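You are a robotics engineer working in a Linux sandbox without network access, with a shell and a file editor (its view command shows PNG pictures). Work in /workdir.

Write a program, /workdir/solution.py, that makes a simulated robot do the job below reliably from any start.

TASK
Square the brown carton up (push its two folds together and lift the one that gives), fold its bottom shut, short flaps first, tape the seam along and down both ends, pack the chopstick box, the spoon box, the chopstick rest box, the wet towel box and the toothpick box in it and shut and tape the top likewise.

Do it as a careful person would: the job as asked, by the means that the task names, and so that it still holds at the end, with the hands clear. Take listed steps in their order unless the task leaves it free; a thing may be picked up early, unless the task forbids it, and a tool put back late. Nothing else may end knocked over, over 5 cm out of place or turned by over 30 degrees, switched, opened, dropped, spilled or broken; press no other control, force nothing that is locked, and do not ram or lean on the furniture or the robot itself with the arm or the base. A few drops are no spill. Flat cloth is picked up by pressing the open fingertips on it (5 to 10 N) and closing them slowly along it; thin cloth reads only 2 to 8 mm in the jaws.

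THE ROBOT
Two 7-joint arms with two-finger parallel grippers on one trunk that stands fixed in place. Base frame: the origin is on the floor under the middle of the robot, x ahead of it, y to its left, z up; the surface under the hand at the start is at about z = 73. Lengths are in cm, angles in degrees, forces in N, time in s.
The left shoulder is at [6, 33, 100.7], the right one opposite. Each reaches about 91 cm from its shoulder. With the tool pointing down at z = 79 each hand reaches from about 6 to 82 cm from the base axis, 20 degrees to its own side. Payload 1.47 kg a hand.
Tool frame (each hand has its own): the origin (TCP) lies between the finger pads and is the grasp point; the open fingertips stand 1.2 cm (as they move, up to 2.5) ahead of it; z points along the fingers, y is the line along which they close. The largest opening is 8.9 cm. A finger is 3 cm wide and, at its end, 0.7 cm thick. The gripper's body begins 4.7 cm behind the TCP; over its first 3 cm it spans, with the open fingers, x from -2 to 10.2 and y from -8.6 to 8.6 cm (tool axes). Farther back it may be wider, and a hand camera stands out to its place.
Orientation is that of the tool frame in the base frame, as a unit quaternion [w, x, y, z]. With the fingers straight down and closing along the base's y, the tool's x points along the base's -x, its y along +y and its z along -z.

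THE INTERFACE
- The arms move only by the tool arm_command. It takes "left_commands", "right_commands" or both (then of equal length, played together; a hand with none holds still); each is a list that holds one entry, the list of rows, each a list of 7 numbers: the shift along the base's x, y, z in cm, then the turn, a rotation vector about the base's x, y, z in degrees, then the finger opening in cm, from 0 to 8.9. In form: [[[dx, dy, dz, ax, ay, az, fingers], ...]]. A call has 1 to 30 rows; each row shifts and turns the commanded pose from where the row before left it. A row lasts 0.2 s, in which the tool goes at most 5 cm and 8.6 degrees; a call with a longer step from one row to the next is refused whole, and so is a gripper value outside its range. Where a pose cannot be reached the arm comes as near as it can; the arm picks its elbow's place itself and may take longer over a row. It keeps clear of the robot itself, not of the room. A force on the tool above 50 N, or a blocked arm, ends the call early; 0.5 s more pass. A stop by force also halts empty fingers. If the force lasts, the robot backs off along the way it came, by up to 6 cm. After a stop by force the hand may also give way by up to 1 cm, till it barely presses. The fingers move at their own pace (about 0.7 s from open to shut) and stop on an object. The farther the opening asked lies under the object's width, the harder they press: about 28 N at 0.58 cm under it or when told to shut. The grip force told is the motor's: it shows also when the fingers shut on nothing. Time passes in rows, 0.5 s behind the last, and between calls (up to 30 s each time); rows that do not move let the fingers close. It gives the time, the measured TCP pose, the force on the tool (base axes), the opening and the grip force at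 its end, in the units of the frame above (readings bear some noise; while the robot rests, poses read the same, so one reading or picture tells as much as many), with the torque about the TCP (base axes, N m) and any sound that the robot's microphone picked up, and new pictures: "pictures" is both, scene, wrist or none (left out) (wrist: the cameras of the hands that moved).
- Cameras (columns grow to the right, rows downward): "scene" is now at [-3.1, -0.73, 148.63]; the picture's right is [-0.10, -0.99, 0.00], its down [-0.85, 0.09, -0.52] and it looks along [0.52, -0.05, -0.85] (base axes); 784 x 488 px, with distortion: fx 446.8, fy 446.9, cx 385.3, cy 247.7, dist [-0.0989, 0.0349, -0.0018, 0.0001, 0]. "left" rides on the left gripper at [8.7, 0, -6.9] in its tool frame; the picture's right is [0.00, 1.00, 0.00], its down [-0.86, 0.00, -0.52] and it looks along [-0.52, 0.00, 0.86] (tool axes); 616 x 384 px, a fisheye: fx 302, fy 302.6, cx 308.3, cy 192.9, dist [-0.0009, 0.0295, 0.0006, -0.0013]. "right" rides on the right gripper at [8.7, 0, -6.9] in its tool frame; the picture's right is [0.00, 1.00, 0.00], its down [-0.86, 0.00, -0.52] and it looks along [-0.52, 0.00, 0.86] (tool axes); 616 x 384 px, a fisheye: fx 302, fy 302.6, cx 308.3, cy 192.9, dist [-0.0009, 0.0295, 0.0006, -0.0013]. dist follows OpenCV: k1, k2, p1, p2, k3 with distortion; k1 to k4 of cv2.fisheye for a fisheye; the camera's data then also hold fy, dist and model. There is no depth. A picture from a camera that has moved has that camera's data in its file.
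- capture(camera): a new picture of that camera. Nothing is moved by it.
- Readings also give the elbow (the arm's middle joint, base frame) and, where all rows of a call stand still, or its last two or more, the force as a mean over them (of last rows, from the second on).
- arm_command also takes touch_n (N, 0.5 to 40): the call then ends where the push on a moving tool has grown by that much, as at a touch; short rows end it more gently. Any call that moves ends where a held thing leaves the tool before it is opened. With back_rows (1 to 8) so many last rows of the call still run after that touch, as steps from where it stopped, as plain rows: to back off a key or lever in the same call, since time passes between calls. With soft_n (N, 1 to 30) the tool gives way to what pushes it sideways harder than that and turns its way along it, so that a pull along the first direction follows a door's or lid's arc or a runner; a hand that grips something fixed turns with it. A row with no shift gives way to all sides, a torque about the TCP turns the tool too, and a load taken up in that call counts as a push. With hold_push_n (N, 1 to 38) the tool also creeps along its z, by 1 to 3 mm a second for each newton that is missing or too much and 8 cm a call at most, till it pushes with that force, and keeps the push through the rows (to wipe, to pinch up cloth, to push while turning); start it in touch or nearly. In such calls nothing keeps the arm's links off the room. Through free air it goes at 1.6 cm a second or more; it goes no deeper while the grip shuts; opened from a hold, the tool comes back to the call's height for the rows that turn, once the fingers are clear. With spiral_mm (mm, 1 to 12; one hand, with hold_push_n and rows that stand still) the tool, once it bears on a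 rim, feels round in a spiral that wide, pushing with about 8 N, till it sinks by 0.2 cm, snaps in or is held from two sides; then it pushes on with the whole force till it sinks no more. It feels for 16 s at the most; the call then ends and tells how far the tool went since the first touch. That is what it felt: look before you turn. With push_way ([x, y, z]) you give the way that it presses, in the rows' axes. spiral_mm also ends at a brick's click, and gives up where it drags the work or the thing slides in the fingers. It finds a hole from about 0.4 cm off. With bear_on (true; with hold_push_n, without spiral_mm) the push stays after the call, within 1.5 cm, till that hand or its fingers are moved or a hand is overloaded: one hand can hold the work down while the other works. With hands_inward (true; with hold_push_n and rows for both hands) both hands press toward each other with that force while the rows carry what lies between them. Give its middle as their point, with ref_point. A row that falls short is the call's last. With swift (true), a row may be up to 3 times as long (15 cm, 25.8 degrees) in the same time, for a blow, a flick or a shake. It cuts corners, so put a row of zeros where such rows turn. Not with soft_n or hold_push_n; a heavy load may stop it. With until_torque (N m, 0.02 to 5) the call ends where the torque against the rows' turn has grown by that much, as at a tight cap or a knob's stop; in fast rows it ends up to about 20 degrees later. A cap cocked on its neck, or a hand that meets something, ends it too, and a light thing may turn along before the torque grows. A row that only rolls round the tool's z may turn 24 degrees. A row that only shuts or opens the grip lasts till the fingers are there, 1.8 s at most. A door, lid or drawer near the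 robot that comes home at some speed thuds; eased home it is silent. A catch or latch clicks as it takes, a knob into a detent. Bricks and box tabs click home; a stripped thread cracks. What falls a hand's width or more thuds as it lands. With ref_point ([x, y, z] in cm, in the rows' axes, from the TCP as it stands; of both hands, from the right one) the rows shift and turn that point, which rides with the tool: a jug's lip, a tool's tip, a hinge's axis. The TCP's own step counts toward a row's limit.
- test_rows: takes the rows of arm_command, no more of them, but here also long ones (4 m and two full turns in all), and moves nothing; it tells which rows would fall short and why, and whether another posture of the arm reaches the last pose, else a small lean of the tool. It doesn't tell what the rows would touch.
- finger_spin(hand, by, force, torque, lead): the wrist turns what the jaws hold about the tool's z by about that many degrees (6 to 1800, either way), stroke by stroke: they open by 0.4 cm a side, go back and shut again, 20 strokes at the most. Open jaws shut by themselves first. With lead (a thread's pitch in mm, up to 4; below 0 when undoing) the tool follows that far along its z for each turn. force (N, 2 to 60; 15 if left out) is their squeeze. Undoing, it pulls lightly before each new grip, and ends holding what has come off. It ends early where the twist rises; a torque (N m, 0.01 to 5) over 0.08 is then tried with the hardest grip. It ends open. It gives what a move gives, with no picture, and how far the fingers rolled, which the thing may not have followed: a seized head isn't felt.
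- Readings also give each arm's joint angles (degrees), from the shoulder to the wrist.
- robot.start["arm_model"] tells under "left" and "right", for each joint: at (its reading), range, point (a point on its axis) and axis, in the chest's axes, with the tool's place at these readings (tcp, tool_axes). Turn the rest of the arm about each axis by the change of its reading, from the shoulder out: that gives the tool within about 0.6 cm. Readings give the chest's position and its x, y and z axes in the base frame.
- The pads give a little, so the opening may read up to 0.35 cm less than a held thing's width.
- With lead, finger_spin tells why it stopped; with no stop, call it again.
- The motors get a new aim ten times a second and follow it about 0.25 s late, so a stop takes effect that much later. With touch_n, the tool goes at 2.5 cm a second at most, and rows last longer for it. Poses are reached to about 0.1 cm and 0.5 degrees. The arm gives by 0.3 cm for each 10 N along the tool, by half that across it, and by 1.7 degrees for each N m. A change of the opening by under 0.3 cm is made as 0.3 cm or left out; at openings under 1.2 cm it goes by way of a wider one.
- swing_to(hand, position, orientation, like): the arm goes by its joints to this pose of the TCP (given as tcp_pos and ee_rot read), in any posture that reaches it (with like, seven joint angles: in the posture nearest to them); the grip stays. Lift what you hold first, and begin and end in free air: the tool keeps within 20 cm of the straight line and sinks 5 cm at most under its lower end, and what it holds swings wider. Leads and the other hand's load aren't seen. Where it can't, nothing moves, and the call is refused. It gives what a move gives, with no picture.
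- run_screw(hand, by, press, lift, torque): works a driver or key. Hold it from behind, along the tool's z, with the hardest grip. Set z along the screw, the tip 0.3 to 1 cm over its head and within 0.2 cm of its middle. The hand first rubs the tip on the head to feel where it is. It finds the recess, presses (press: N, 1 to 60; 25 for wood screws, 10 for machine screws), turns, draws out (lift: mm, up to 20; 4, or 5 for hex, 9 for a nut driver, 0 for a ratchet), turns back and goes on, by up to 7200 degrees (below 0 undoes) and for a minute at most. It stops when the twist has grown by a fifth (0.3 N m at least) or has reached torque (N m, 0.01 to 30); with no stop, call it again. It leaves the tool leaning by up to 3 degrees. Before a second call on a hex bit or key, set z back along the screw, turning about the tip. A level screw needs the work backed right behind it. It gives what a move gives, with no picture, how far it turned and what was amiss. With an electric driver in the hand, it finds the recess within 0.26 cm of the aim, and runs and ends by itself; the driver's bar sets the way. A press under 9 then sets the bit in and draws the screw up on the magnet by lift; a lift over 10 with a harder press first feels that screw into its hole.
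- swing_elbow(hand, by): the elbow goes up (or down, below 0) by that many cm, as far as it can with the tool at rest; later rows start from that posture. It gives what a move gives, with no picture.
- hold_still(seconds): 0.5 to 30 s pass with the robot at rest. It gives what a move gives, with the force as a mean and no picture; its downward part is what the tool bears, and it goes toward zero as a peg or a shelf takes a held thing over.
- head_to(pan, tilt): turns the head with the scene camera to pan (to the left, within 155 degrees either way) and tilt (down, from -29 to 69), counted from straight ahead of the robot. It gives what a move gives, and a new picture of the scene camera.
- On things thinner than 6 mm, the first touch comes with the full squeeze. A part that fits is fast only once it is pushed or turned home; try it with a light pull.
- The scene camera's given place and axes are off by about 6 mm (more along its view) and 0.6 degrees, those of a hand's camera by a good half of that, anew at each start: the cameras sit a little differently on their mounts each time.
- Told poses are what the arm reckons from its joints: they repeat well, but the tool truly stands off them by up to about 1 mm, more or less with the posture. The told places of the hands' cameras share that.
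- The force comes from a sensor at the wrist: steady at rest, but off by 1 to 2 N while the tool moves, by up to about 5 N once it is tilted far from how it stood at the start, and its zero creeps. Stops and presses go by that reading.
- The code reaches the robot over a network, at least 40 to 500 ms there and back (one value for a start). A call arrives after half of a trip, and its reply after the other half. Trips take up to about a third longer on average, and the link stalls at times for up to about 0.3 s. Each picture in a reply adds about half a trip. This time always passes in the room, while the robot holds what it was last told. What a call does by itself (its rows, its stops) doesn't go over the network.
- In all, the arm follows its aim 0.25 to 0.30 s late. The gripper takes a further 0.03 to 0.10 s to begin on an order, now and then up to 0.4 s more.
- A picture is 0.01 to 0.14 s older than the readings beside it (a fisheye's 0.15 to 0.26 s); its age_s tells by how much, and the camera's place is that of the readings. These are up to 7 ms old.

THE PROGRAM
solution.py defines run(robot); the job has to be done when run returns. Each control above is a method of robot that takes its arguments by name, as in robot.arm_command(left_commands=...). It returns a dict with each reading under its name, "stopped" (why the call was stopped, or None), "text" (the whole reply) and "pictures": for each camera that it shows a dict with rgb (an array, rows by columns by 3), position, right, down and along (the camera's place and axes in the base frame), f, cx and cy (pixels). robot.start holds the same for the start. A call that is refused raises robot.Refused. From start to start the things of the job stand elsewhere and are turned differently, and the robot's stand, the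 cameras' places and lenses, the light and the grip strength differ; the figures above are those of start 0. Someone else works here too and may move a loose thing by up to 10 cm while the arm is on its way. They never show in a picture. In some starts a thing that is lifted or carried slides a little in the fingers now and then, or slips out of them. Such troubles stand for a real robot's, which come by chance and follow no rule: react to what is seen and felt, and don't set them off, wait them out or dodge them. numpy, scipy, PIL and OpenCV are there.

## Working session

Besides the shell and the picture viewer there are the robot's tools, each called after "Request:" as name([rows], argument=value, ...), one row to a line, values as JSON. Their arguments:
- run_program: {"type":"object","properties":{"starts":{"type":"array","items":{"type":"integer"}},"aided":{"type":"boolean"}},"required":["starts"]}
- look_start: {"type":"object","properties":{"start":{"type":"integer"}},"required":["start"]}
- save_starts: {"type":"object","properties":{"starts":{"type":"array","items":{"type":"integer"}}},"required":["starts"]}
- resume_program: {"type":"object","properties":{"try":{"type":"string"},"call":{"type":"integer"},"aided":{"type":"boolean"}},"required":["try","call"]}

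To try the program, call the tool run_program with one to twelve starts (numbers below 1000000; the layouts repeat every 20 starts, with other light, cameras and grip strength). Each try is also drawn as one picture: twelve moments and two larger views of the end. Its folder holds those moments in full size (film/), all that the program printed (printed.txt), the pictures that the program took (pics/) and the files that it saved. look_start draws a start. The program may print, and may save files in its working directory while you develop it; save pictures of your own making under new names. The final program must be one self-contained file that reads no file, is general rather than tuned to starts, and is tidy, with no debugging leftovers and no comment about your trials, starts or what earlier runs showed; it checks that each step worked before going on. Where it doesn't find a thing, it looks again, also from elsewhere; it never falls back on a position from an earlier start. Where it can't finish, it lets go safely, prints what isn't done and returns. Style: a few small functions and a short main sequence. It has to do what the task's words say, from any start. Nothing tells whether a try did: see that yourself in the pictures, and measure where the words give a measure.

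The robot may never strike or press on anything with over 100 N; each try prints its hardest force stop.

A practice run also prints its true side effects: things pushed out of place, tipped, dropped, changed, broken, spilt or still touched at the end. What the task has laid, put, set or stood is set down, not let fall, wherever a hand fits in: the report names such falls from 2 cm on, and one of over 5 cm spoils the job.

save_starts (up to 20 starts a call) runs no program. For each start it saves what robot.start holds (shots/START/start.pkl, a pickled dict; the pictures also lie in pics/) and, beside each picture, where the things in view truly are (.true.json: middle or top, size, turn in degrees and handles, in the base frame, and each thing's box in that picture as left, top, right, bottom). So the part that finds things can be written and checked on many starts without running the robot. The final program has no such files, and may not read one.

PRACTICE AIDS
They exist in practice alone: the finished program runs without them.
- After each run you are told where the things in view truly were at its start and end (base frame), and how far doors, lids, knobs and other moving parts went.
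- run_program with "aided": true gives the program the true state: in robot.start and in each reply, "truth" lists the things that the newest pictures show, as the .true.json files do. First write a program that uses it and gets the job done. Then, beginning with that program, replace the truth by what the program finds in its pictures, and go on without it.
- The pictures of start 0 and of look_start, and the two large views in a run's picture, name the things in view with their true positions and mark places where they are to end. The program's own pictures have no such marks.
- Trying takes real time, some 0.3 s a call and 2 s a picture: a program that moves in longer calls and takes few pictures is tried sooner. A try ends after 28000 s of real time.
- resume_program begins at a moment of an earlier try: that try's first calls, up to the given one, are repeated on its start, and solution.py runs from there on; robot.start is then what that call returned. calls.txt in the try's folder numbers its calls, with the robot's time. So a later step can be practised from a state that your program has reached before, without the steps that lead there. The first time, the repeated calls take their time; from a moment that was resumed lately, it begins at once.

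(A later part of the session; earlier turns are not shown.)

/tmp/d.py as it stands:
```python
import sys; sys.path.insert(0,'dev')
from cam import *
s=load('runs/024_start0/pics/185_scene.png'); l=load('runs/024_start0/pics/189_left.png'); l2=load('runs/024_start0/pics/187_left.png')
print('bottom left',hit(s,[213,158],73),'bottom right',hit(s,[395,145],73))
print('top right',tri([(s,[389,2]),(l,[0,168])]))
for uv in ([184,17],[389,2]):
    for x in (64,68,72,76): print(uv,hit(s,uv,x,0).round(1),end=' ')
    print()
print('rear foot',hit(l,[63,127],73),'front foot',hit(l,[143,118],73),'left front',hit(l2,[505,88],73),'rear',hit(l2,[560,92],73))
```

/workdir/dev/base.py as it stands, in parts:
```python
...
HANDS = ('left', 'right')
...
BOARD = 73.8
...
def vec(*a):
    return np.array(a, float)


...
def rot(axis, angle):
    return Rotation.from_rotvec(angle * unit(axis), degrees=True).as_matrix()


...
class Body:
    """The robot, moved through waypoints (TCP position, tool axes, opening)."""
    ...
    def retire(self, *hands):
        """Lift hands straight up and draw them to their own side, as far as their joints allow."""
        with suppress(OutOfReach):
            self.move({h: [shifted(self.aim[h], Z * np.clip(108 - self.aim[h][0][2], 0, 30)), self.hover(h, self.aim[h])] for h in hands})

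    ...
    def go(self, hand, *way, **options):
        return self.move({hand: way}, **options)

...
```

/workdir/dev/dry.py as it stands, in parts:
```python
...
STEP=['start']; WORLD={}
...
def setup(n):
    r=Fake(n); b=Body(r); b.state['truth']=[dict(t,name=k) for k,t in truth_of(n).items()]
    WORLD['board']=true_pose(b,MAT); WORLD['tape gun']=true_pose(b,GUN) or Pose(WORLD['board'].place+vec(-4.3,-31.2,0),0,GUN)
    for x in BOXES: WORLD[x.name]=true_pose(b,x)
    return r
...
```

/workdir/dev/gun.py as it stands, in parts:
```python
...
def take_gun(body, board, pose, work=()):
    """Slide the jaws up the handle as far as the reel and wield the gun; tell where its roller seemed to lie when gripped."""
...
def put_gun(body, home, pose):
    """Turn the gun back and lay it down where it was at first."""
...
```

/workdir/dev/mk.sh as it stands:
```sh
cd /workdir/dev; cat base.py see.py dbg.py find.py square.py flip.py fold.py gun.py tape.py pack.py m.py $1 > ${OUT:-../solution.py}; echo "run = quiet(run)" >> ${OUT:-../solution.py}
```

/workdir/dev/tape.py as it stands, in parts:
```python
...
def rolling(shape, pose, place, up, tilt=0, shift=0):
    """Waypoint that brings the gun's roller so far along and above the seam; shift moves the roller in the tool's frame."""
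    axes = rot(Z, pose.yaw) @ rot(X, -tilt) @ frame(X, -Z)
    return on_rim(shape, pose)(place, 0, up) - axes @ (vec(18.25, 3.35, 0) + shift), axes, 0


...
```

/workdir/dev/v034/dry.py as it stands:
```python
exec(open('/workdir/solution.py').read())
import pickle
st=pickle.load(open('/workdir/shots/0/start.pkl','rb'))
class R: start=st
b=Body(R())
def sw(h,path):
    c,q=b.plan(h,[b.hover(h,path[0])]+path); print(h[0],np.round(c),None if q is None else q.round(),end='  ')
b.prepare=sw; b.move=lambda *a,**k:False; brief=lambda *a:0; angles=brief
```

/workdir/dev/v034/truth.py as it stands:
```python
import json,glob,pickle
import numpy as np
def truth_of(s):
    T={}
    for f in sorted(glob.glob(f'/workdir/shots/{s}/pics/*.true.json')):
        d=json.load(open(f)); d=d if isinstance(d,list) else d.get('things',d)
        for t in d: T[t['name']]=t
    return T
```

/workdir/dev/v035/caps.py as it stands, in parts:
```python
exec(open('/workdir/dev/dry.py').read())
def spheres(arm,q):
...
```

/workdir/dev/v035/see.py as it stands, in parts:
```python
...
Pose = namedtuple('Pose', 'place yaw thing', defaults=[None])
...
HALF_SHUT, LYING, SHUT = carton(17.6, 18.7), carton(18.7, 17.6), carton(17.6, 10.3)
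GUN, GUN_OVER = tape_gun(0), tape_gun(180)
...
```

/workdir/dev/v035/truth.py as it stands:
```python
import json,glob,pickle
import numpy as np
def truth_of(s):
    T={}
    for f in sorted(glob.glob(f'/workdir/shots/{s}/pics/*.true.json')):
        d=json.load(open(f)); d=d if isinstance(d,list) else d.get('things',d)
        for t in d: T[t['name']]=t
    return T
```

```bash
cd /workdir; cat dev/tape.py dev/pack.py dev/m.py; cat dev/dry.py
```

```text
def pin(body, shape, pose):
    """Press both long flaps shut with the left hand; return the carton's pose as it is then."""
    def fork(up):
        return tips(on_rim(shape, pose)(7, 0, up + .6), leaning('left', pose, 25, Y), np.interp(up, [.5, 3], [8, 8.9]))

    body.prepare('left', [fork(14), fork(0)])
    body.go('left', fork(14), fork(7))
    body.go('left', fork(3), fork(.5), step=1)
    gone = body.press('left', -Z, 22)
    dbg(body, 'angles')
    pinned = measure(body, shape, pose)
    require(gone > .5 and np.linalg.norm(pinned.place - pose.place) < 2, 'the long flaps do not lie flat')
    return pinned


def rolling(shape, pose, place, up, tilt=0, shift=0):
    """Waypoint that brings the gun's roller so far along and above the seam; shift moves the roller in the tool's frame."""
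    axes = rot(Z, pose.yaw) @ rot(X, -tilt) @ frame(X, -Z)
    return on_rim(shape, pose)(place, 0, up) - axes @ (vec(18.25, 3.35, 0) + shift), axes, 0


def tape(body, shape, pose, shift):
    """Roll one strip up the right end, along the seam and down the left end, the left hand holding the carton."""
    rim, along = on_rim(shape, pose), rot(Z, pose.yaw)[:, 1]

    def roller(place, up, tilt=0):
        return rolling(shape, pose, place, up, tilt, shift)

    def roll(*way):
        blocked = body.go('right', *way, holding=True, step=.8, turn=4, touch_n=14)
        dbg(body, 'roll', body.pose('right')[0] + body.pose('right')[1] @ (vec(18.25, 3.35, 0) + shift) - rim(0, 0, 0), body.heard)
        require(not blocked and 'rip' in body.heard, 'the tape does not take')
        body.heard = ''

    def finger(place, out, up, lean=0):
        return tips(rim(place, out, up), rot(Z, pose.yaw) @ frame(X * sin(lean) - Z * cos(lean), X), 0)

    over, back = [finger(42, 5, 25, 30), finger(22, 8, 29, 40), finger(0, 4, 24, 20), finger(-3, 0, 3)], []
    try:
        body.go('right', roller(-17, -2, -25), roller(-16, -6, -25), roller(-14.8, -6, -25), step=2, holding=True)
        dbg(body, 'gun')
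        rest, body.heard = body.force('right'), ''
        wall = -14.8 + body.press('right', along, 6.5, 7, 4, rest)
        roll(roller(wall, 0, -25))
        body.go('right', roller(-13.1, 1.3, -15), roller(-12.2, 2.1, 5), roller(-11.2, 2, 15), step=1, turn=4, holding=True)
        level = 2
        for place, tilt in ((-7, 15), (-2, 15), (4, 30), (10, 50)):
            level -= body.press('right', -Z, 7.5, 25 - tilt / 4, 2.5, rest)
            if place == 4:
                body.go('left', shifted(body.aim['left'], Z * 3), shifted(body.aim['left'], Z * 12 + along * 12), over[0])
            roll(roller(place, level, tilt))
        back = over[::-1]
        body.go('left', *over[1:], finger(-3, 0, 1.2))
        body.press('left', -Z, 18, most=2.5)
        level -= body.press('right', -Z, 7, 12, 1.2, rest)
        corner = [roller(place, level + up, 60) for place, up in ((13.6, .3), (14.5, -.9), (14.4, -2))]
        body.go('right', roller(12.4, level, 55), *corner, step=.7, turn=4, holding=True)
        wall = 14.4 - body.press('right', -along, 6, 10, 3.2, rest)
        dbg(body, 'corner', body.heard)
        roll(roller(wall, -6, 60))
        dbg(body, 'gun')
    finally:
        with suppress(OutOfReach):
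            body.nudge('right', along * np.sign((body.aim['right'][0] - pose.place) @ along) * 2 + Z, step=1)
        body.go('left', *back)
        body.retire('left')
        with suppress(OutOfReach):
            body.nudge('right', Z * 10)
        body.go('right', roller(-5, 6, 10), roller(-20, 4))


def taped(body, shape, pose):
    """Look at the carton from either end: does tape show all along the seam and down both end walls?"""
    rim, views, ratios = on_rim(shape, pose), {}, []
    for hand, side in SIDE.items():
        axes = rot(Z, pose.yaw) @ rot(X, -30 * side) @ frame(X * sin(23) - Z * cos(23), X)
        views[hand] = [(rim(27 * side, 0, 21) - axes @ vec(8.7, 0, -6.9), axes, 8.9)]
        body.prepare(hand, views[hand])
    body.move(views)
    for hand, side in SIDE.items():
        lane = [(place, .3) for place in range(1, 12, 2)] + [(12.1, -1), (12.1, -3)]
        spots = np.array([[rim(place * side, across, up) for across in (-5.5, -1, 1, 5.5)] for place, up in lane])
        picture = body.look(hand)
        red, _, blue = cv2.split(cv2.remap(blur(picture['rgb'], 2), pixels(picture, spots), None, cv2.INTER_LINEAR) + 1)
        ratios.append((blue / red)[:, 1:3].mean(1) / (blue / red)[:, ::3].mean(1))
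        dbg(body, 'inspect', pose, ratios[-1])
    body.retire(*HANDS)
    return np.max(ratios) < .85


def seal(body, shape, around, board, home, passes):
    """Pin the long flaps down and tape them; passes notes which strips were heard to be laid from end to end."""
    pose = pin(body, shape, measure(body, shape, around))
    work = [rolling(shape, pose, *stage) for stage in ((-20, 4), (-14, -6, -25), (0, 1, 20), (13, -6, 60))]
    seat = take_gun(body, board, pose, work)
    try:
        body.go('right', work[0], step=3, holding=True)
        slide = (roller_in_hand(body) - seat) * [1, 0, 1]
        dbg(body, 'slide', slide)
        require(np.linalg.norm(slide) < 2.3, 'the tape gun has slid in the jaws')
        passes.append(False)
        tape(body, shape, pose, slide + Z * (-.2, .2, .8)[len(passes) % 3])
        passes[-1] = True
    finally:
        if body.holds('right'):
            with suppress(Trouble):
                put_gun(body, home, pose)
    body.let_go()
    require(taped(body, shape, measure(body, shape, pose)) or sum(passes) > 1, 'the strip has a gap')


def find_box(body, box, board):
    return find(body, [box], board, .45, HANDS, span=(24, 58), turns=range(-90, 90, 6))


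def make_room(body, hand, top):
    """Press on a box's top and slide it to either side, which pushes its neighbours away."""
    across = unit(top[1][:, 1] * [1, 1, 0])
    body.go(hand, *[shifted(top, Z * 2.5)] * 4)
    if body.go(hand, shifted(top, -Z * 1.5), step=.3, touch_n=3):
        body.press(hand, -Z, 7)
        body.go(hand, *[shifted(body.aim[hand], across * shift) for shift in (2.5, -2.5, 0)], step=.6)
        dbg(body, 'room')


def stow(body, box, slot, pose, spot):
    """Set a box down lengthwise in the open carton, then push it to a long wall if its slot says so."""
    hand, (along, side, floor), (length, width, height) = 'left' if spot.place[1] > pose.place[1] else 'right', slot, size(box)
    hold, aside, turn = .7 if length > 20 else height - 1.8, min(0, 5 - abs(along)), 90 if along <= 0 else -90

    def grip(spot, up, opening=0):
        outward = (spot.place - SHOULDER[hand]) * [1, 1, 0]
        lean = np.interp(np.linalg.norm(outward), [17, 25, 68, 84], [-14, 0, 0, 38])
        axes = rot(np.cross(outward, Z), lean) @ frame(-Z, rot(Z, spot.yaw)[:, 0])
        inward = unit(outward) * lean * max(0, up - 6) / 20
        return tips(spot.place - inward + Z * (hold + up), axes, width, x=aside)[:2] + (opening,)

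    def inside(across, up, opening=0, shift=0, pitch=0):
        axes = rot(Z, pose.yaw) @ rot(Z, turn) @ frame(-Z, X) @ rot(Y, pitch)
        return tips(pose.place + rot(Z, pose.yaw) @ vec(across, along + shift, up + hold), axes, width, x=aside)[:2] + (opening,)

    def pusher(across, up):
        axes = rot(Z, pose.yaw) @ frame(X * across - Z * 15, Y * turn)
        return tips(pose.place + rot(Z, pose.yaw) @ vec(across, along, floor + up), axes, 0, x=aside)

    def carry(spot):
        halfway = (grip(spot, 23)[0] + entry[0][0]) / 2, rot(Z, (spot.yaw + pose.yaw + turn) / 2) @ frame(-Z, X), 0
        return [grip(spot, 6), grip(spot, 23), halfway, entry[0]]

    def way(spot):
        return [viewpoints(hand, spot)[0], grip(spot, 0), *carry(spot), inside(side, floor)]

    def cost(spot):
        camera = np.abs(spot.place + rot(Z, spot.yaw)[:, 0] * 10 - pose.place)
        return body.plan(hand, way(spot))[0] + 50 * (camera[0] < 13 and camera[1] < 16)

    steps = [(26, 1.2, 25), (20, 1.2, 25), (12, -.6, 25)] if length > 20 else [(22, -along / 2, 0), (9, -along / 2, 0)]
    entry = [inside(side, up, 0, shift, pitch) for up, shift, pitch in (*steps, (8, 0, 0))]
    spot = min(spot, spot._replace(yaw=spot.yaw % 360 - 180), key=cost)
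    body.prepare(hand, way(spot))
    spot = approach(body, hand, [box], spot, lambda spot: [grip(spot, up, width + 1.8) for up in (16, 6)])
    if body.go(hand, grip(spot, 0, width + 1.8), step=.6, touch_n=4):
        body.go(hand, grip(spot, 5, width + 1.8))
        make_room(body, hand, tips(spot.place + Z * height, body.aim[hand][1], 1.5))
        raise Trouble(f'something was in the way of the {box.name}')
    try:
        require(height - .6 < body.grip(hand, 0) < width + .6, f'the {box.name} is not in the jaws')
        dbg(body, 'grip')
        body.go(hand, grip(spot, 4), step=1, holding=True)
        body.go(hand, *carry(spot), step=3, holding=True)
        dbg(body, 'box', box.name, hand)
        body.go(hand, *entry[1:], inside(side, -.5), step=.5, turn=3, touch_n=4, holding=True)
        level = body.aim[hand][0][2] - inside(side, 0)[0][2]
        dbg(body, 'set down', level - floor)
        if level + height > 9.8:
            body.go(hand, *[w for w in entry[::-1] if w[0][2] > body.aim[hand][0][2]], *carry(spot)[::-1], step=3, holding=True)
            body.go(hand, grip(spot, -1), step=.5, touch_n=4)
            raise Trouble(f'the {box.name} does not go in')
    finally:
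        body.grip(hand, width + .7)
    body.nudge(hand, Z * 3.4, step=1)
    if abs(side) == 1 and level < floor + 1.5:
        behind, wall = side * (-.6 - width / 2), side * (7.7 - width)
        body.go(hand, *[pusher(behind, height + 1.5)] * 3, pusher(behind, 1.4), pusher(wall, 1.4), pusher(0, 4), step=.7)
        dbg(body, 'pushed')
    body.go(hand, inside(0, 23, body.aim[hand][2], -along / 2))
    dbg(body, 'box', box.name, hand)
    body.retire(hand)


def pack(body, box, slot, around, board, areas):
    """Bring a box into the carton, unless it has slipped in; areas notes how much of its colour showed there each time."""
    pose = measure(body, HALF_SHUT, around)
    areas.append(showing(body.seen['right'], box.colour, pose._replace(thing=carton(16, 5, 23))).sum())
    dbg(body, 'area', box.name, areas)
    if areas[-1] < areas[0] + 10:
        stow(body, box, slot, pose, find_box(body, box, board))


# Each box's place in the carton: along it, across it (1 and -1 are pushed to a wall) and above the board.
SLOTS = [(0, 1, .8), (4.2, -1, .8), (-5.2, 0, .8), (-4.6, 0, 3.8), (6.5, .4, .8)]


def attempt(body, step, *args):
    """Run a step, each of which begins by looking, until it has worked."""
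    for remaining in range(8)[::-1]:
        try:
            return step(body, *args)
        except Trouble as trouble:
            print(f'TROUBLE {step.__name__}: {trouble}')
            dbg(body, 'angles')
            body.let_go()
            if not remaining:
                raise


def steps(body):
    """Look the table over and list the steps of the job."""
    body.retire(*HANDS)
    board = attempt(body, lambda body: find(body, [MAT], Pose(vec(50, 0, BOARD), 0), span=(25, 25)))
    home = attempt(body, find_gun, board)
    with suppress(Trouble):
        home = calibrate(body, home)
    body.retire('right')
    place = np.clip(vec(53, 0, BOARD), board.place - [7, 6, 0], board.place + [7.5, 5, 0])
    spot = Pose(place, 1.1 * place[1])
    return [('squaring the carton', square, board),
            ('standing it bottom up', flip, TUBE, Pose(board.place + Y * 4, 0), spot),
            ('folding the bottom', fold, STANDING, HALF_SHUT, spot),
            ('taping the bottom', seal, HALF_SHUT, spot, board, home, []),
            ('putting the tape gun aside', tidy_gun, board, home, spot),
            ('laying it on its side', flip, HALF_SHUT, spot, spot),
            ('standing it upright', flip, LYING, spot, spot),
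            *[(f'packing the {box.name}', pack, box, slot, spot, board, []) for box, slot in zip(BOXES, SLOTS)],
            ('folding the top', fold, HALF_SHUT, SHUT, spot),
            ('taping the top', seal, SHUT, spot, board, home, []),
            ('putting the tape gun back', tidy_gun, board, home, spot)]


def run(robot):
    body, todo = Body(robot), [('the whole job',)]
    try:
        todo = steps(body)
        while todo:
            attempt(body, *todo[0][1:])
            todo.pop(0)
        dbg(body, 'angles')
        print('DONE')
    except (Trouble, robot.Refused) as trouble:
        print(f'Stopped: {trouble}. Not done:', ', '.join(step[0] for step in todo))
import sys,pickle,os,time; sys.path.insert(0,'/workdir/dev')
from truth import truth_of
os.system('OUT=/tmp/sol_%d.py sh /workdir/dev/mk.sh'%os.getpid())
exec(open('/tmp/sol_%d.py'%os.getpid()).read())
VERB=os.environ.get('V')
class Fake:
    class Refused(Exception): pass
    def __init__(s,n):
        s.start=pickle.load(open(f'/workdir/shots/{n}/start.pkl','rb')); s.arms={h:Arm(s.start,h) for h in HANDS}
        s.q={h:np.array([s.start[h+'_joint angles']],float) for h in HANDS}; s.cmd={h:[x[0] for x in s.arms[h].forward(s.q[h])[:2]] for h in HANDS}; s.w={h:8.9 for h in HANDS}
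    def reply(s):
        r={'stopped':None,'heard':'rip','t':0}
        for h in HANDS:
            p,R=s.cmd[h]; r[h+'_tcp_pos']=p; r[h+'_ee_rot']=np.roll(Rotation.from_matrix(R).as_quat(),1); r[h+'_joint angles']=s.q[h][0]; r[h+'_width']=max(s.w[h],2.2); r[h+'_contact_force']=vec(0,15*SIDE[h],0)
        return r
    def arm_command(s,**k):
        for h in HANDS:
            worst=None
            for row in k.get(h+'_commands',[[]])[0]:
                p,R=s.cmd[h]; s.cmd[h]=[p+row[:3],Rotation.from_rotvec(row[3:6],degrees=True).as_matrix()@R]; s.w[h]=row[6]
                q0=s.q[h]; q,ok=s.arms[h].inverse(s.cmd[h],q0,4)
                if not ok[0]: q,ok=s.arms[h].inverse(s.cmd[h],q,12)
                s.q[h]=q; t,T,P,_=s.arms[h].forward(q); e=np.linalg.norm(t[0]-s.cmd[h][0]); d=np.abs(q-q0).max(); a=s.arms[h]
                margin=np.minimum(q[0]-a.range[:,0],a.range[:,1]-q[0]).min()
                bad=(not ok[0])*100+e+(d>30)*d+(margin<4)*1+(P[0,3,2]<95)*1
                if VERB and VERB in STEP[0]: print('     ',h[0],s.cmd[h][0],q[0].round(),round(d))
                if bad>.9 and (worst is None or bad>worst[0]): worst=(bad,s.cmd[h][0],q[0].round(),round(e,1),round(d),round(margin),P[0,3,2].round())
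            if worst:
                f=sys._getframe(); names=[]
                while f and f.f_code.co_name!='attempt': names.append(f'{f.f_code.co_name}:{f.f_lineno}'); f=f.f_back
                print('  !',STEP[0],h,[n for n in names[1:] if not n.startswith(('move','go:'))][:2],*worst[1:])
        return s.reply()
    def swing_to(s,hand,like,**k):
        s.q[hand]=np.array([like]); s.cmd[hand]=[x[0] for x in s.arms[hand].forward(s.q[hand])[:2]]; return s.reply()
    def hold_still(s,seconds): return s.reply()
STEP=['start']; WORLD={}
def dbg(b,tag,*a):
    if tag=='swing' and a[1]>30: print('  cost',STEP[0],*a)
def AID(b,p,t=0): return p
def require(c,t):
    if not c and 'reach' in t: raise OutOfReach(t)
def match(pic,things,around,**k):
    th=things[0]
    if th.name=='carton': return around._replace(thing=th),.9
    p=WORLD[th.name]
    if 'box' in th.name: p=p._replace(yaw=around.yaw+(p.yaw-around.yaw+90)%180-90)
    return p,.9
def fit(pic,pose): return pose,.9
def roller_in_hand(b): return np.zeros(3)
Body.holds=lambda s,h: h=='right' and sys._getframe(1).f_code.co_name=='seal'
def moved(*a): return False
_taped=taped
def taped(*a):
    with np.errstate(all='ignore'): _taped(*a)
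    return True
def showing(*a): return np.zeros(1)
def look(self,c):
    self.seen[c]=self.robot.start['pictures'][c]; return self.seen[c]
Body.look=look
def press(self,hand,way,force,stiffness=25,most=2,rest=0): self.nudge(hand,way*most/4); return most/4
Body.press=press
_att=attempt
def attempt(body,step,*args):
    STEP[0]=step.__name__+' '+(label(args[0]) if args and isinstance(args[0],Thing) else '')
    if os.environ.get('ONLY') and step.__name__ not in os.environ['ONLY'].split(',')+['<lambda>','find_gun']: return
    try: return step(body,*args)
    except Trouble as t: print('  TROUBLE',STEP[0],t); body.retire(*HANDS)
def setup(n):
    r=Fake(n); b=Body(r); b.state['truth']=[dict(t,name=k) for k,t in truth_of(n).items()]
    WORLD['board']=true_pose(b,MAT); WORLD['tape gun']=true_pose(b,GUN) or Pose(WORLD['board'].place+vec(-4.3,-31.2,0),0,GUN)
    for x in BOXES: WORLD[x.name]=true_pose(b,x)
    return r
if __name__=='__main__':
  for n in map(int,sys.argv[1:]):
    t=time.time(); print('layout',n); r=setup(n); run(r); print('   %.0f s'%(time.time()-t))
```

```bash
cd /workdir/dev; sed -i 's/(-.2, .2, .8)\[len(passes) % 3\]/(-.2, .3, .9)[len(passes) % 3]/' tape.py; grep -n 'len(passes)' tape.py; (ONLY=seal timeout 550 python3 dry.py 0 1 2 3 4 5 6 7 8 9 > /tmp/d1.txt 2>&1 &) ; ONLY=seal timeout 550 python3 dry.py 10 11 12 13 14 15 16 17 18 19 > /tmp/d2.txt 2>&1; sleep 5; cat /tmp/d1.txt /tmp/d2.txt | cut -c1-200
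```

```text
104:        tape(body, shape, pose, slide + Z * (-.2, .3, .9)[len(passes) % 3])
layout 0
DONE
                                                                                                                                                                                                        
   4 s
layout 1
  cost seal SHUT right 30.1 [ 14. -48.   1. 125.  -5.  80.  15.]
DONE
                                                                                                                                                                                                        
   4 s
layout 2
DONE
                                                                                                                                                                                                        
   4 s
layout 3
DONE
                                                                                                                                                                                                        
   4 s
layout 4
DONE
                                                                                                                                                                                                        
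   4 s
layout 5
  ! tidy_gun  right ['retire:166', 'steps:999'] [ 32.8 -24.3 117.7] [  -3.  -34.   12.  111.    7.  102. -171.] 0.0 5 4 128.0
DONE
                                                                                                                                                                                                        
   4 s
layout 6
DONE
                                                                                                                                                                                                        
   4 s
layout 7
DONE
                                                                                                                                                                                                        
   4 s
layout 8
  cost seal HALF_SHUT right 32.1 [  5. -48.   5. 125.   0.  80.  10.]
  cost seal SHUT right 34.5 [ 14. -48.   1. 125.  -5.  80.  15.]
DONE
                                                                                                                                                                                                        
   4 s
layout 9
  cost seal SHUT right 31.3 [ 14. -48.   1. 125.  -5.  80.  15.]
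DONE
                                                                                                                                                                                                        
   4 s
layout 10
DONE
                                                                                                                                                                                                        
   4 s
layout 11
DONE
                                                                                                                                                                                                        
   4 s
layout 12
DONE
                                                                                                                                                                                                        
   4 s
layout 13
  cost seal SHUT right 30.6 [-16. -51.  15. 125.  13.  82.  -2.]
DONE
                                                                                                                                                                                                        
   4 s
layout 14
DONE
                                                                                                                                                                                                        
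   4 s
layout 15
DONE
                                                                                                                                                                                                        
   4 s
layout 16
  ! tidy_gun  right ['retire:166', 'steps:999'] [ 30.  -27.1 119. ] [   3.  -38.    6.  112.    4.  106. -171.] 0.0 4 4 127.0
  cost seal HALF_SHUT right 30.3 [  3. -48.   6. 125.   1.  80.  10.]
  cost seal SHUT right 32.6 [ 13. -48.   2. 125.  -5.  80.  15.]
DONE
                                                                                                                                                                                                        
   4 s
layout 17
  cost seal SHUT right 31.7 [ 14. -48.   1. 125.  -5.  80.  15.]
DONE
                                                                                                                                                                                                        
   3 s
layout 18
DONE
                                                                                                                                                                                                        
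   4 s
layout 19
  cost seal HALF_SHUT right 35.1 [-22. -52.  17. 125.  17.  83.  -7.]
  cost seal SHUT right 38.3 [-16. -51.  15. 125.  13.  82.  -3.]
  ! seal SHUT right ['tape:820', 'seal:882'] [ 44.6 -32.6  94.6] [   5.  -25.    5.  179. -163.   64.   19.] 0.2 5 2 129.0
  ! seal SHUT right ['nudge:236', 'press:60'] [ 44.9 -30.1  93.2] [  11.  -18.    8.  178. -154.   71.   18.] 0.0 3 3 130.0
  ! seal SHUT right ['roll:810', 'tape:824'] [ 44.9 -30.1  94.7] [  10.  -24.    8.  178. -154.   65.   17.] 0.0 3 3 130.0
DONE
                                                                                                                                                                                                        
   3 s
```

```bash
cd /workdir/dev; cat > dry2.py <<'E'
import sys
src=open('/workdir/dev/dry.py').read().split("if __name__")[0]
exec(src)
for n in map(int,sys.argv[1:]):
  for yaw in (-150,-100,-50,40,90,130,160,195):
    r=setup(n); b=Body(r); board=WORLD['board']; home=WORLD['tape gun']
    place = np.clip(vec(53, 0, BOARD), board.place - [7, 6, 0], board.place + [7.5, 5, 0]); spot = Pose(place, 1.1 * place[1])
    WORLD['tape gun']=Pose(place+vec(2,-25.5,0)-6*rot(Z,yaw)[:,0],yaw,GUN)
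    b.retire(*HANDS); print('layout',n,'yaw',yaw); STEP[0]='x'
    def attempt():
        pose=spot; shape=SHUT
        work = [rolling(shape, pose, *stage) for stage in ((-20, 4), (-14, -6, -25), (0, 1, 20), (13, -6, 60))]
        try:
            take_gun(b,board,pose,work); b.go('right', work[0], step=3); put_gun(b,home,pose)
        except Trouble as t: print('  T',t)
    attempt()
E
(python3 dry2.py 0 1 > /tmp/d1.txt 2>&1 &); python3 dry2.py 13 19 > /tmp/d2.txt 2>&1; sleep 3; cat /tmp/d1.txt /tmp/d2.txt | cut -c1-170
```

```text
layout 0 yaw -150
  cost x right 35.9 [  3. -36.   6. 110.   2. 110. 159.]
  ! x right ['retire:166', 'put_gun:770'] [ 40.6 -30.1  80.1] [-63. -11.  70. 153.  20.  32. -10.] 0.0 44 28 130.0
layout 0 yaw -100
layout 0 yaw -50
layout 0 yaw 40
layout 0 yaw 90
layout 0 yaw 130
layout 0 yaw 160
layout 0 yaw 195
  cost x right 67.4 [  30.  -37.   -9.  110.   -5.  110. -173.]
  ! x right ['survey:488', 'approach:511'] [ 46.4 -27.3 108.4] [  72.  -19.  -54.  107.  -15.   89. -173.] 0.0 15 2 129.0
  ! x right ['approach:512', 'take_gun:748'] [ 58.2 -26.1  98.3] [ 133.  -24. -115.   98.  -23.   76. -172.] 0.0 7 3 126.0
  ! x right ['take_gun:756'] [ 58.7 -26.6  91.8] [ 173.  -23. -156.  147.   41.  -64. -173.] 8.4 3 2 126.0
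  ! x right ['take_gun:756'] [ 58.5 -27.3  91.8] [ 173.  -27. -153.  142.   52.  -68. -173.] 9.0 3 2 125.0
  ! x right ['nudge:236', 'take_gun:758'] [ 58.5 -27.3  93.8] [ 173.  -23. -152.  142.   54.  -65. -173.] 8.4 4 2 126.0
  ! x right [] [ 57.1 -26.5  97.9] [ 173.  -15. -149.  147.   51.  -65. -173.] 6.0 6 2 128.0
  ! x right ['put_gun:765'] [ 58.5 -27.3  96.5] [ 173.  -18. -150.  142.   57.  -61. -173.] 7.3 7 2 127.0
  ! x right ['put_gun:766'] [ 58.5 -27.3  92.5] [ 173.  -25. -152.  142.   53.  -67. -173.] 8.8 3 2 125.0
  ! x right ['put_gun:766'] [ 49.4 -28.5  86.3] [ 171.  -64. -131.   64.  135.  -93. -173.] 3.2 4 2 110.0
  ! x right ['retire:166', 'put_gun:770'] [ 30. -27. 119.] [  53.  -13.  -29.   91.  173.  -93. -157.] 3.1 12 2 130.0
layout 1 yaw -150
  cost x right 37.1 [ 18. -36.  -2. 110.  -2. 109. 166.]
layout 1 yaw -100
  cost x right 33.5 [ 30. -37.  -7. 111.  -8. 108. 122.]
layout 1 yaw -50
  cost x right 32.8 [ 35. -42.  -4. 119. -26.  99.  77.]
layout 1 yaw 40
  cost x right 31.1 [  2. -47.   2. 124.  15.  84. -35.]
layout 1 yaw 90
layout 1 yaw 130
layout 1 yaw 160
  cost x right 30.6 [  -7.  -37.   10.  111.    8.  110. -156.]
layout 1 yaw 195
  cost x right 67.3 [  30.  -37.   -8.  110.   -5.  110. -173.]
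  ! x right ['survey:488', 'approach:511'] [ 44.6 -27.3 111.5] [  66.  -20.  -46.  105.  -14.   93. -173.] 0.0 14 2 129.0
  ! x right ['approach:512', 'take_gun:748'] [ 65.5 -26.1  98.3] [ 151.  -38. -125.   75.  -30.   84. -171.] 0.0 7 4 122.0
  ! x right ['take_gun:756'] [ 66.  -26.6  91.8] [ 173.  -29. -164.  134.   38.  -59. -173.] 13.6 3 2 124.0
  ! x right ['take_gun:756'] [ 65.8 -27.3  91.8] [ 173.  -32. -160.  130.   50.  -63. -173.] 14.4 3 2 123.0
  ! x right ['nudge:236', 'take_gun:758'] [ 65.8 -27.3  93.8] [ 173.  -29. -160.  130.   51.  -61. -173.] 14.0 3 2 124.0
  ! x right [] [ 64.4 -26.5  97.9] [ 173.  -23. -158.  135.   46.  -62. -173.] 11.5 7 2 126.0
  ! x right ['put_gun:765'] [ 65.8 -27.3  96.5] [ 173.  -25. -159.  130.   54.  -58. -173.] 13.3 8 2 125.0
  ! x right ['put_gun:766'] [ 65.8 -27.3  92.5] [ 173.  -31. -160.  130.   50.  -62. -173.] 14.2 2 2 123.0
  ! x right ['put_gun:766'] [ 56.3 -27.8  86.3] [ 170.  -72. -128.   44.  127.  -93. -172.] 5.1 11 2 107.0
  ! x right ['put_gun:767'] [ 62.2 -30.2  77.5] [ 173.  -93. -170.   -1.  170.  -91. -173.] 10.1 49 2 94.0
  ! x right ['grip:155', 'put_gun:769'] [ 62.2 -30.2  75.8] [ 173.  -94. -173.   -1.  173.  -90. -173.] 10.1 0 2 93.0
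  ! x right ['retire:166', 'put_gun:770'] [ 34.  -27.4 117.3] [  74.   -8.  -54.   88.  173.  -93. -160.] 1.9 54 2 130.0
layout 13 yaw -150
  cost x right 34.8 [  3. -36.   6. 110.   2. 110. 159.]
layout 13 yaw -100
  cost x right 33.7 [ 16. -33.   6. 110. -18. 114. 116.]
layout 13 yaw -50
  cost x right 33.1 [  5. -43.  11. 120. -13.  92.  62.]
layout 13 yaw 40
  cost x right 31.1 [ -5. -48.   6. 124.  19.  85. -39.]
layout 13 yaw 90
  cost x right 30.9 [-21. -42.  10. 116.  30. 108. -95.]
layout 13 yaw 130
  cost x right 30.7 [ -14.  -39.   13.  111.   12.  110. -130.]
layout 13 yaw 160
  cost x right 31.3 [ -20.  -39.   17.  110.   12.  111. -163.]
layout 13 yaw 195
  cost x right inf None
  T the right hand cannot reach its work
layout 19 yaw -150
  cost x right 42.1 [  1. -37.   7. 110.   3. 110. 158.]
layout 19 yaw -100
  cost x right 41.3 [ 11. -34.   9. 110. -16. 114. 113.]
layout 19 yaw -50
  cost x right 40.6 [ -3. -44.  15. 120.  -9.  91.  58.]
layout 19 yaw 40
  cost x right 38.7 [  2. -47.   2. 124.  15.  84. -35.]
layout 19 yaw 90
  cost x right 38.5 [-15. -41.   7. 117.  29. 107. -92.]
layout 19 yaw 130
  cost x right 38.3 [ -17.  -35.   10.  109.   24.  121. -130.]
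layout 19 yaw 160
  cost x right 38.1 [  -7.  -37.   10.  111.    8.  110. -156.]
layout 19 yaw 195
  cost x right inf None
  T the right hand cannot reach its work
```

```bash
cd /workdir; sh dev/mk.sh; python3 -c "import ast;ast.parse(open('solution.py').read())"; wc solution.py; mkdir -p dev/v036; cp dev/{base,see,dbg,find,square,flip,fold,gun,tape,pack,m}.py dev/v036/
```

```text
 1031  6825 52636 solution.py
```

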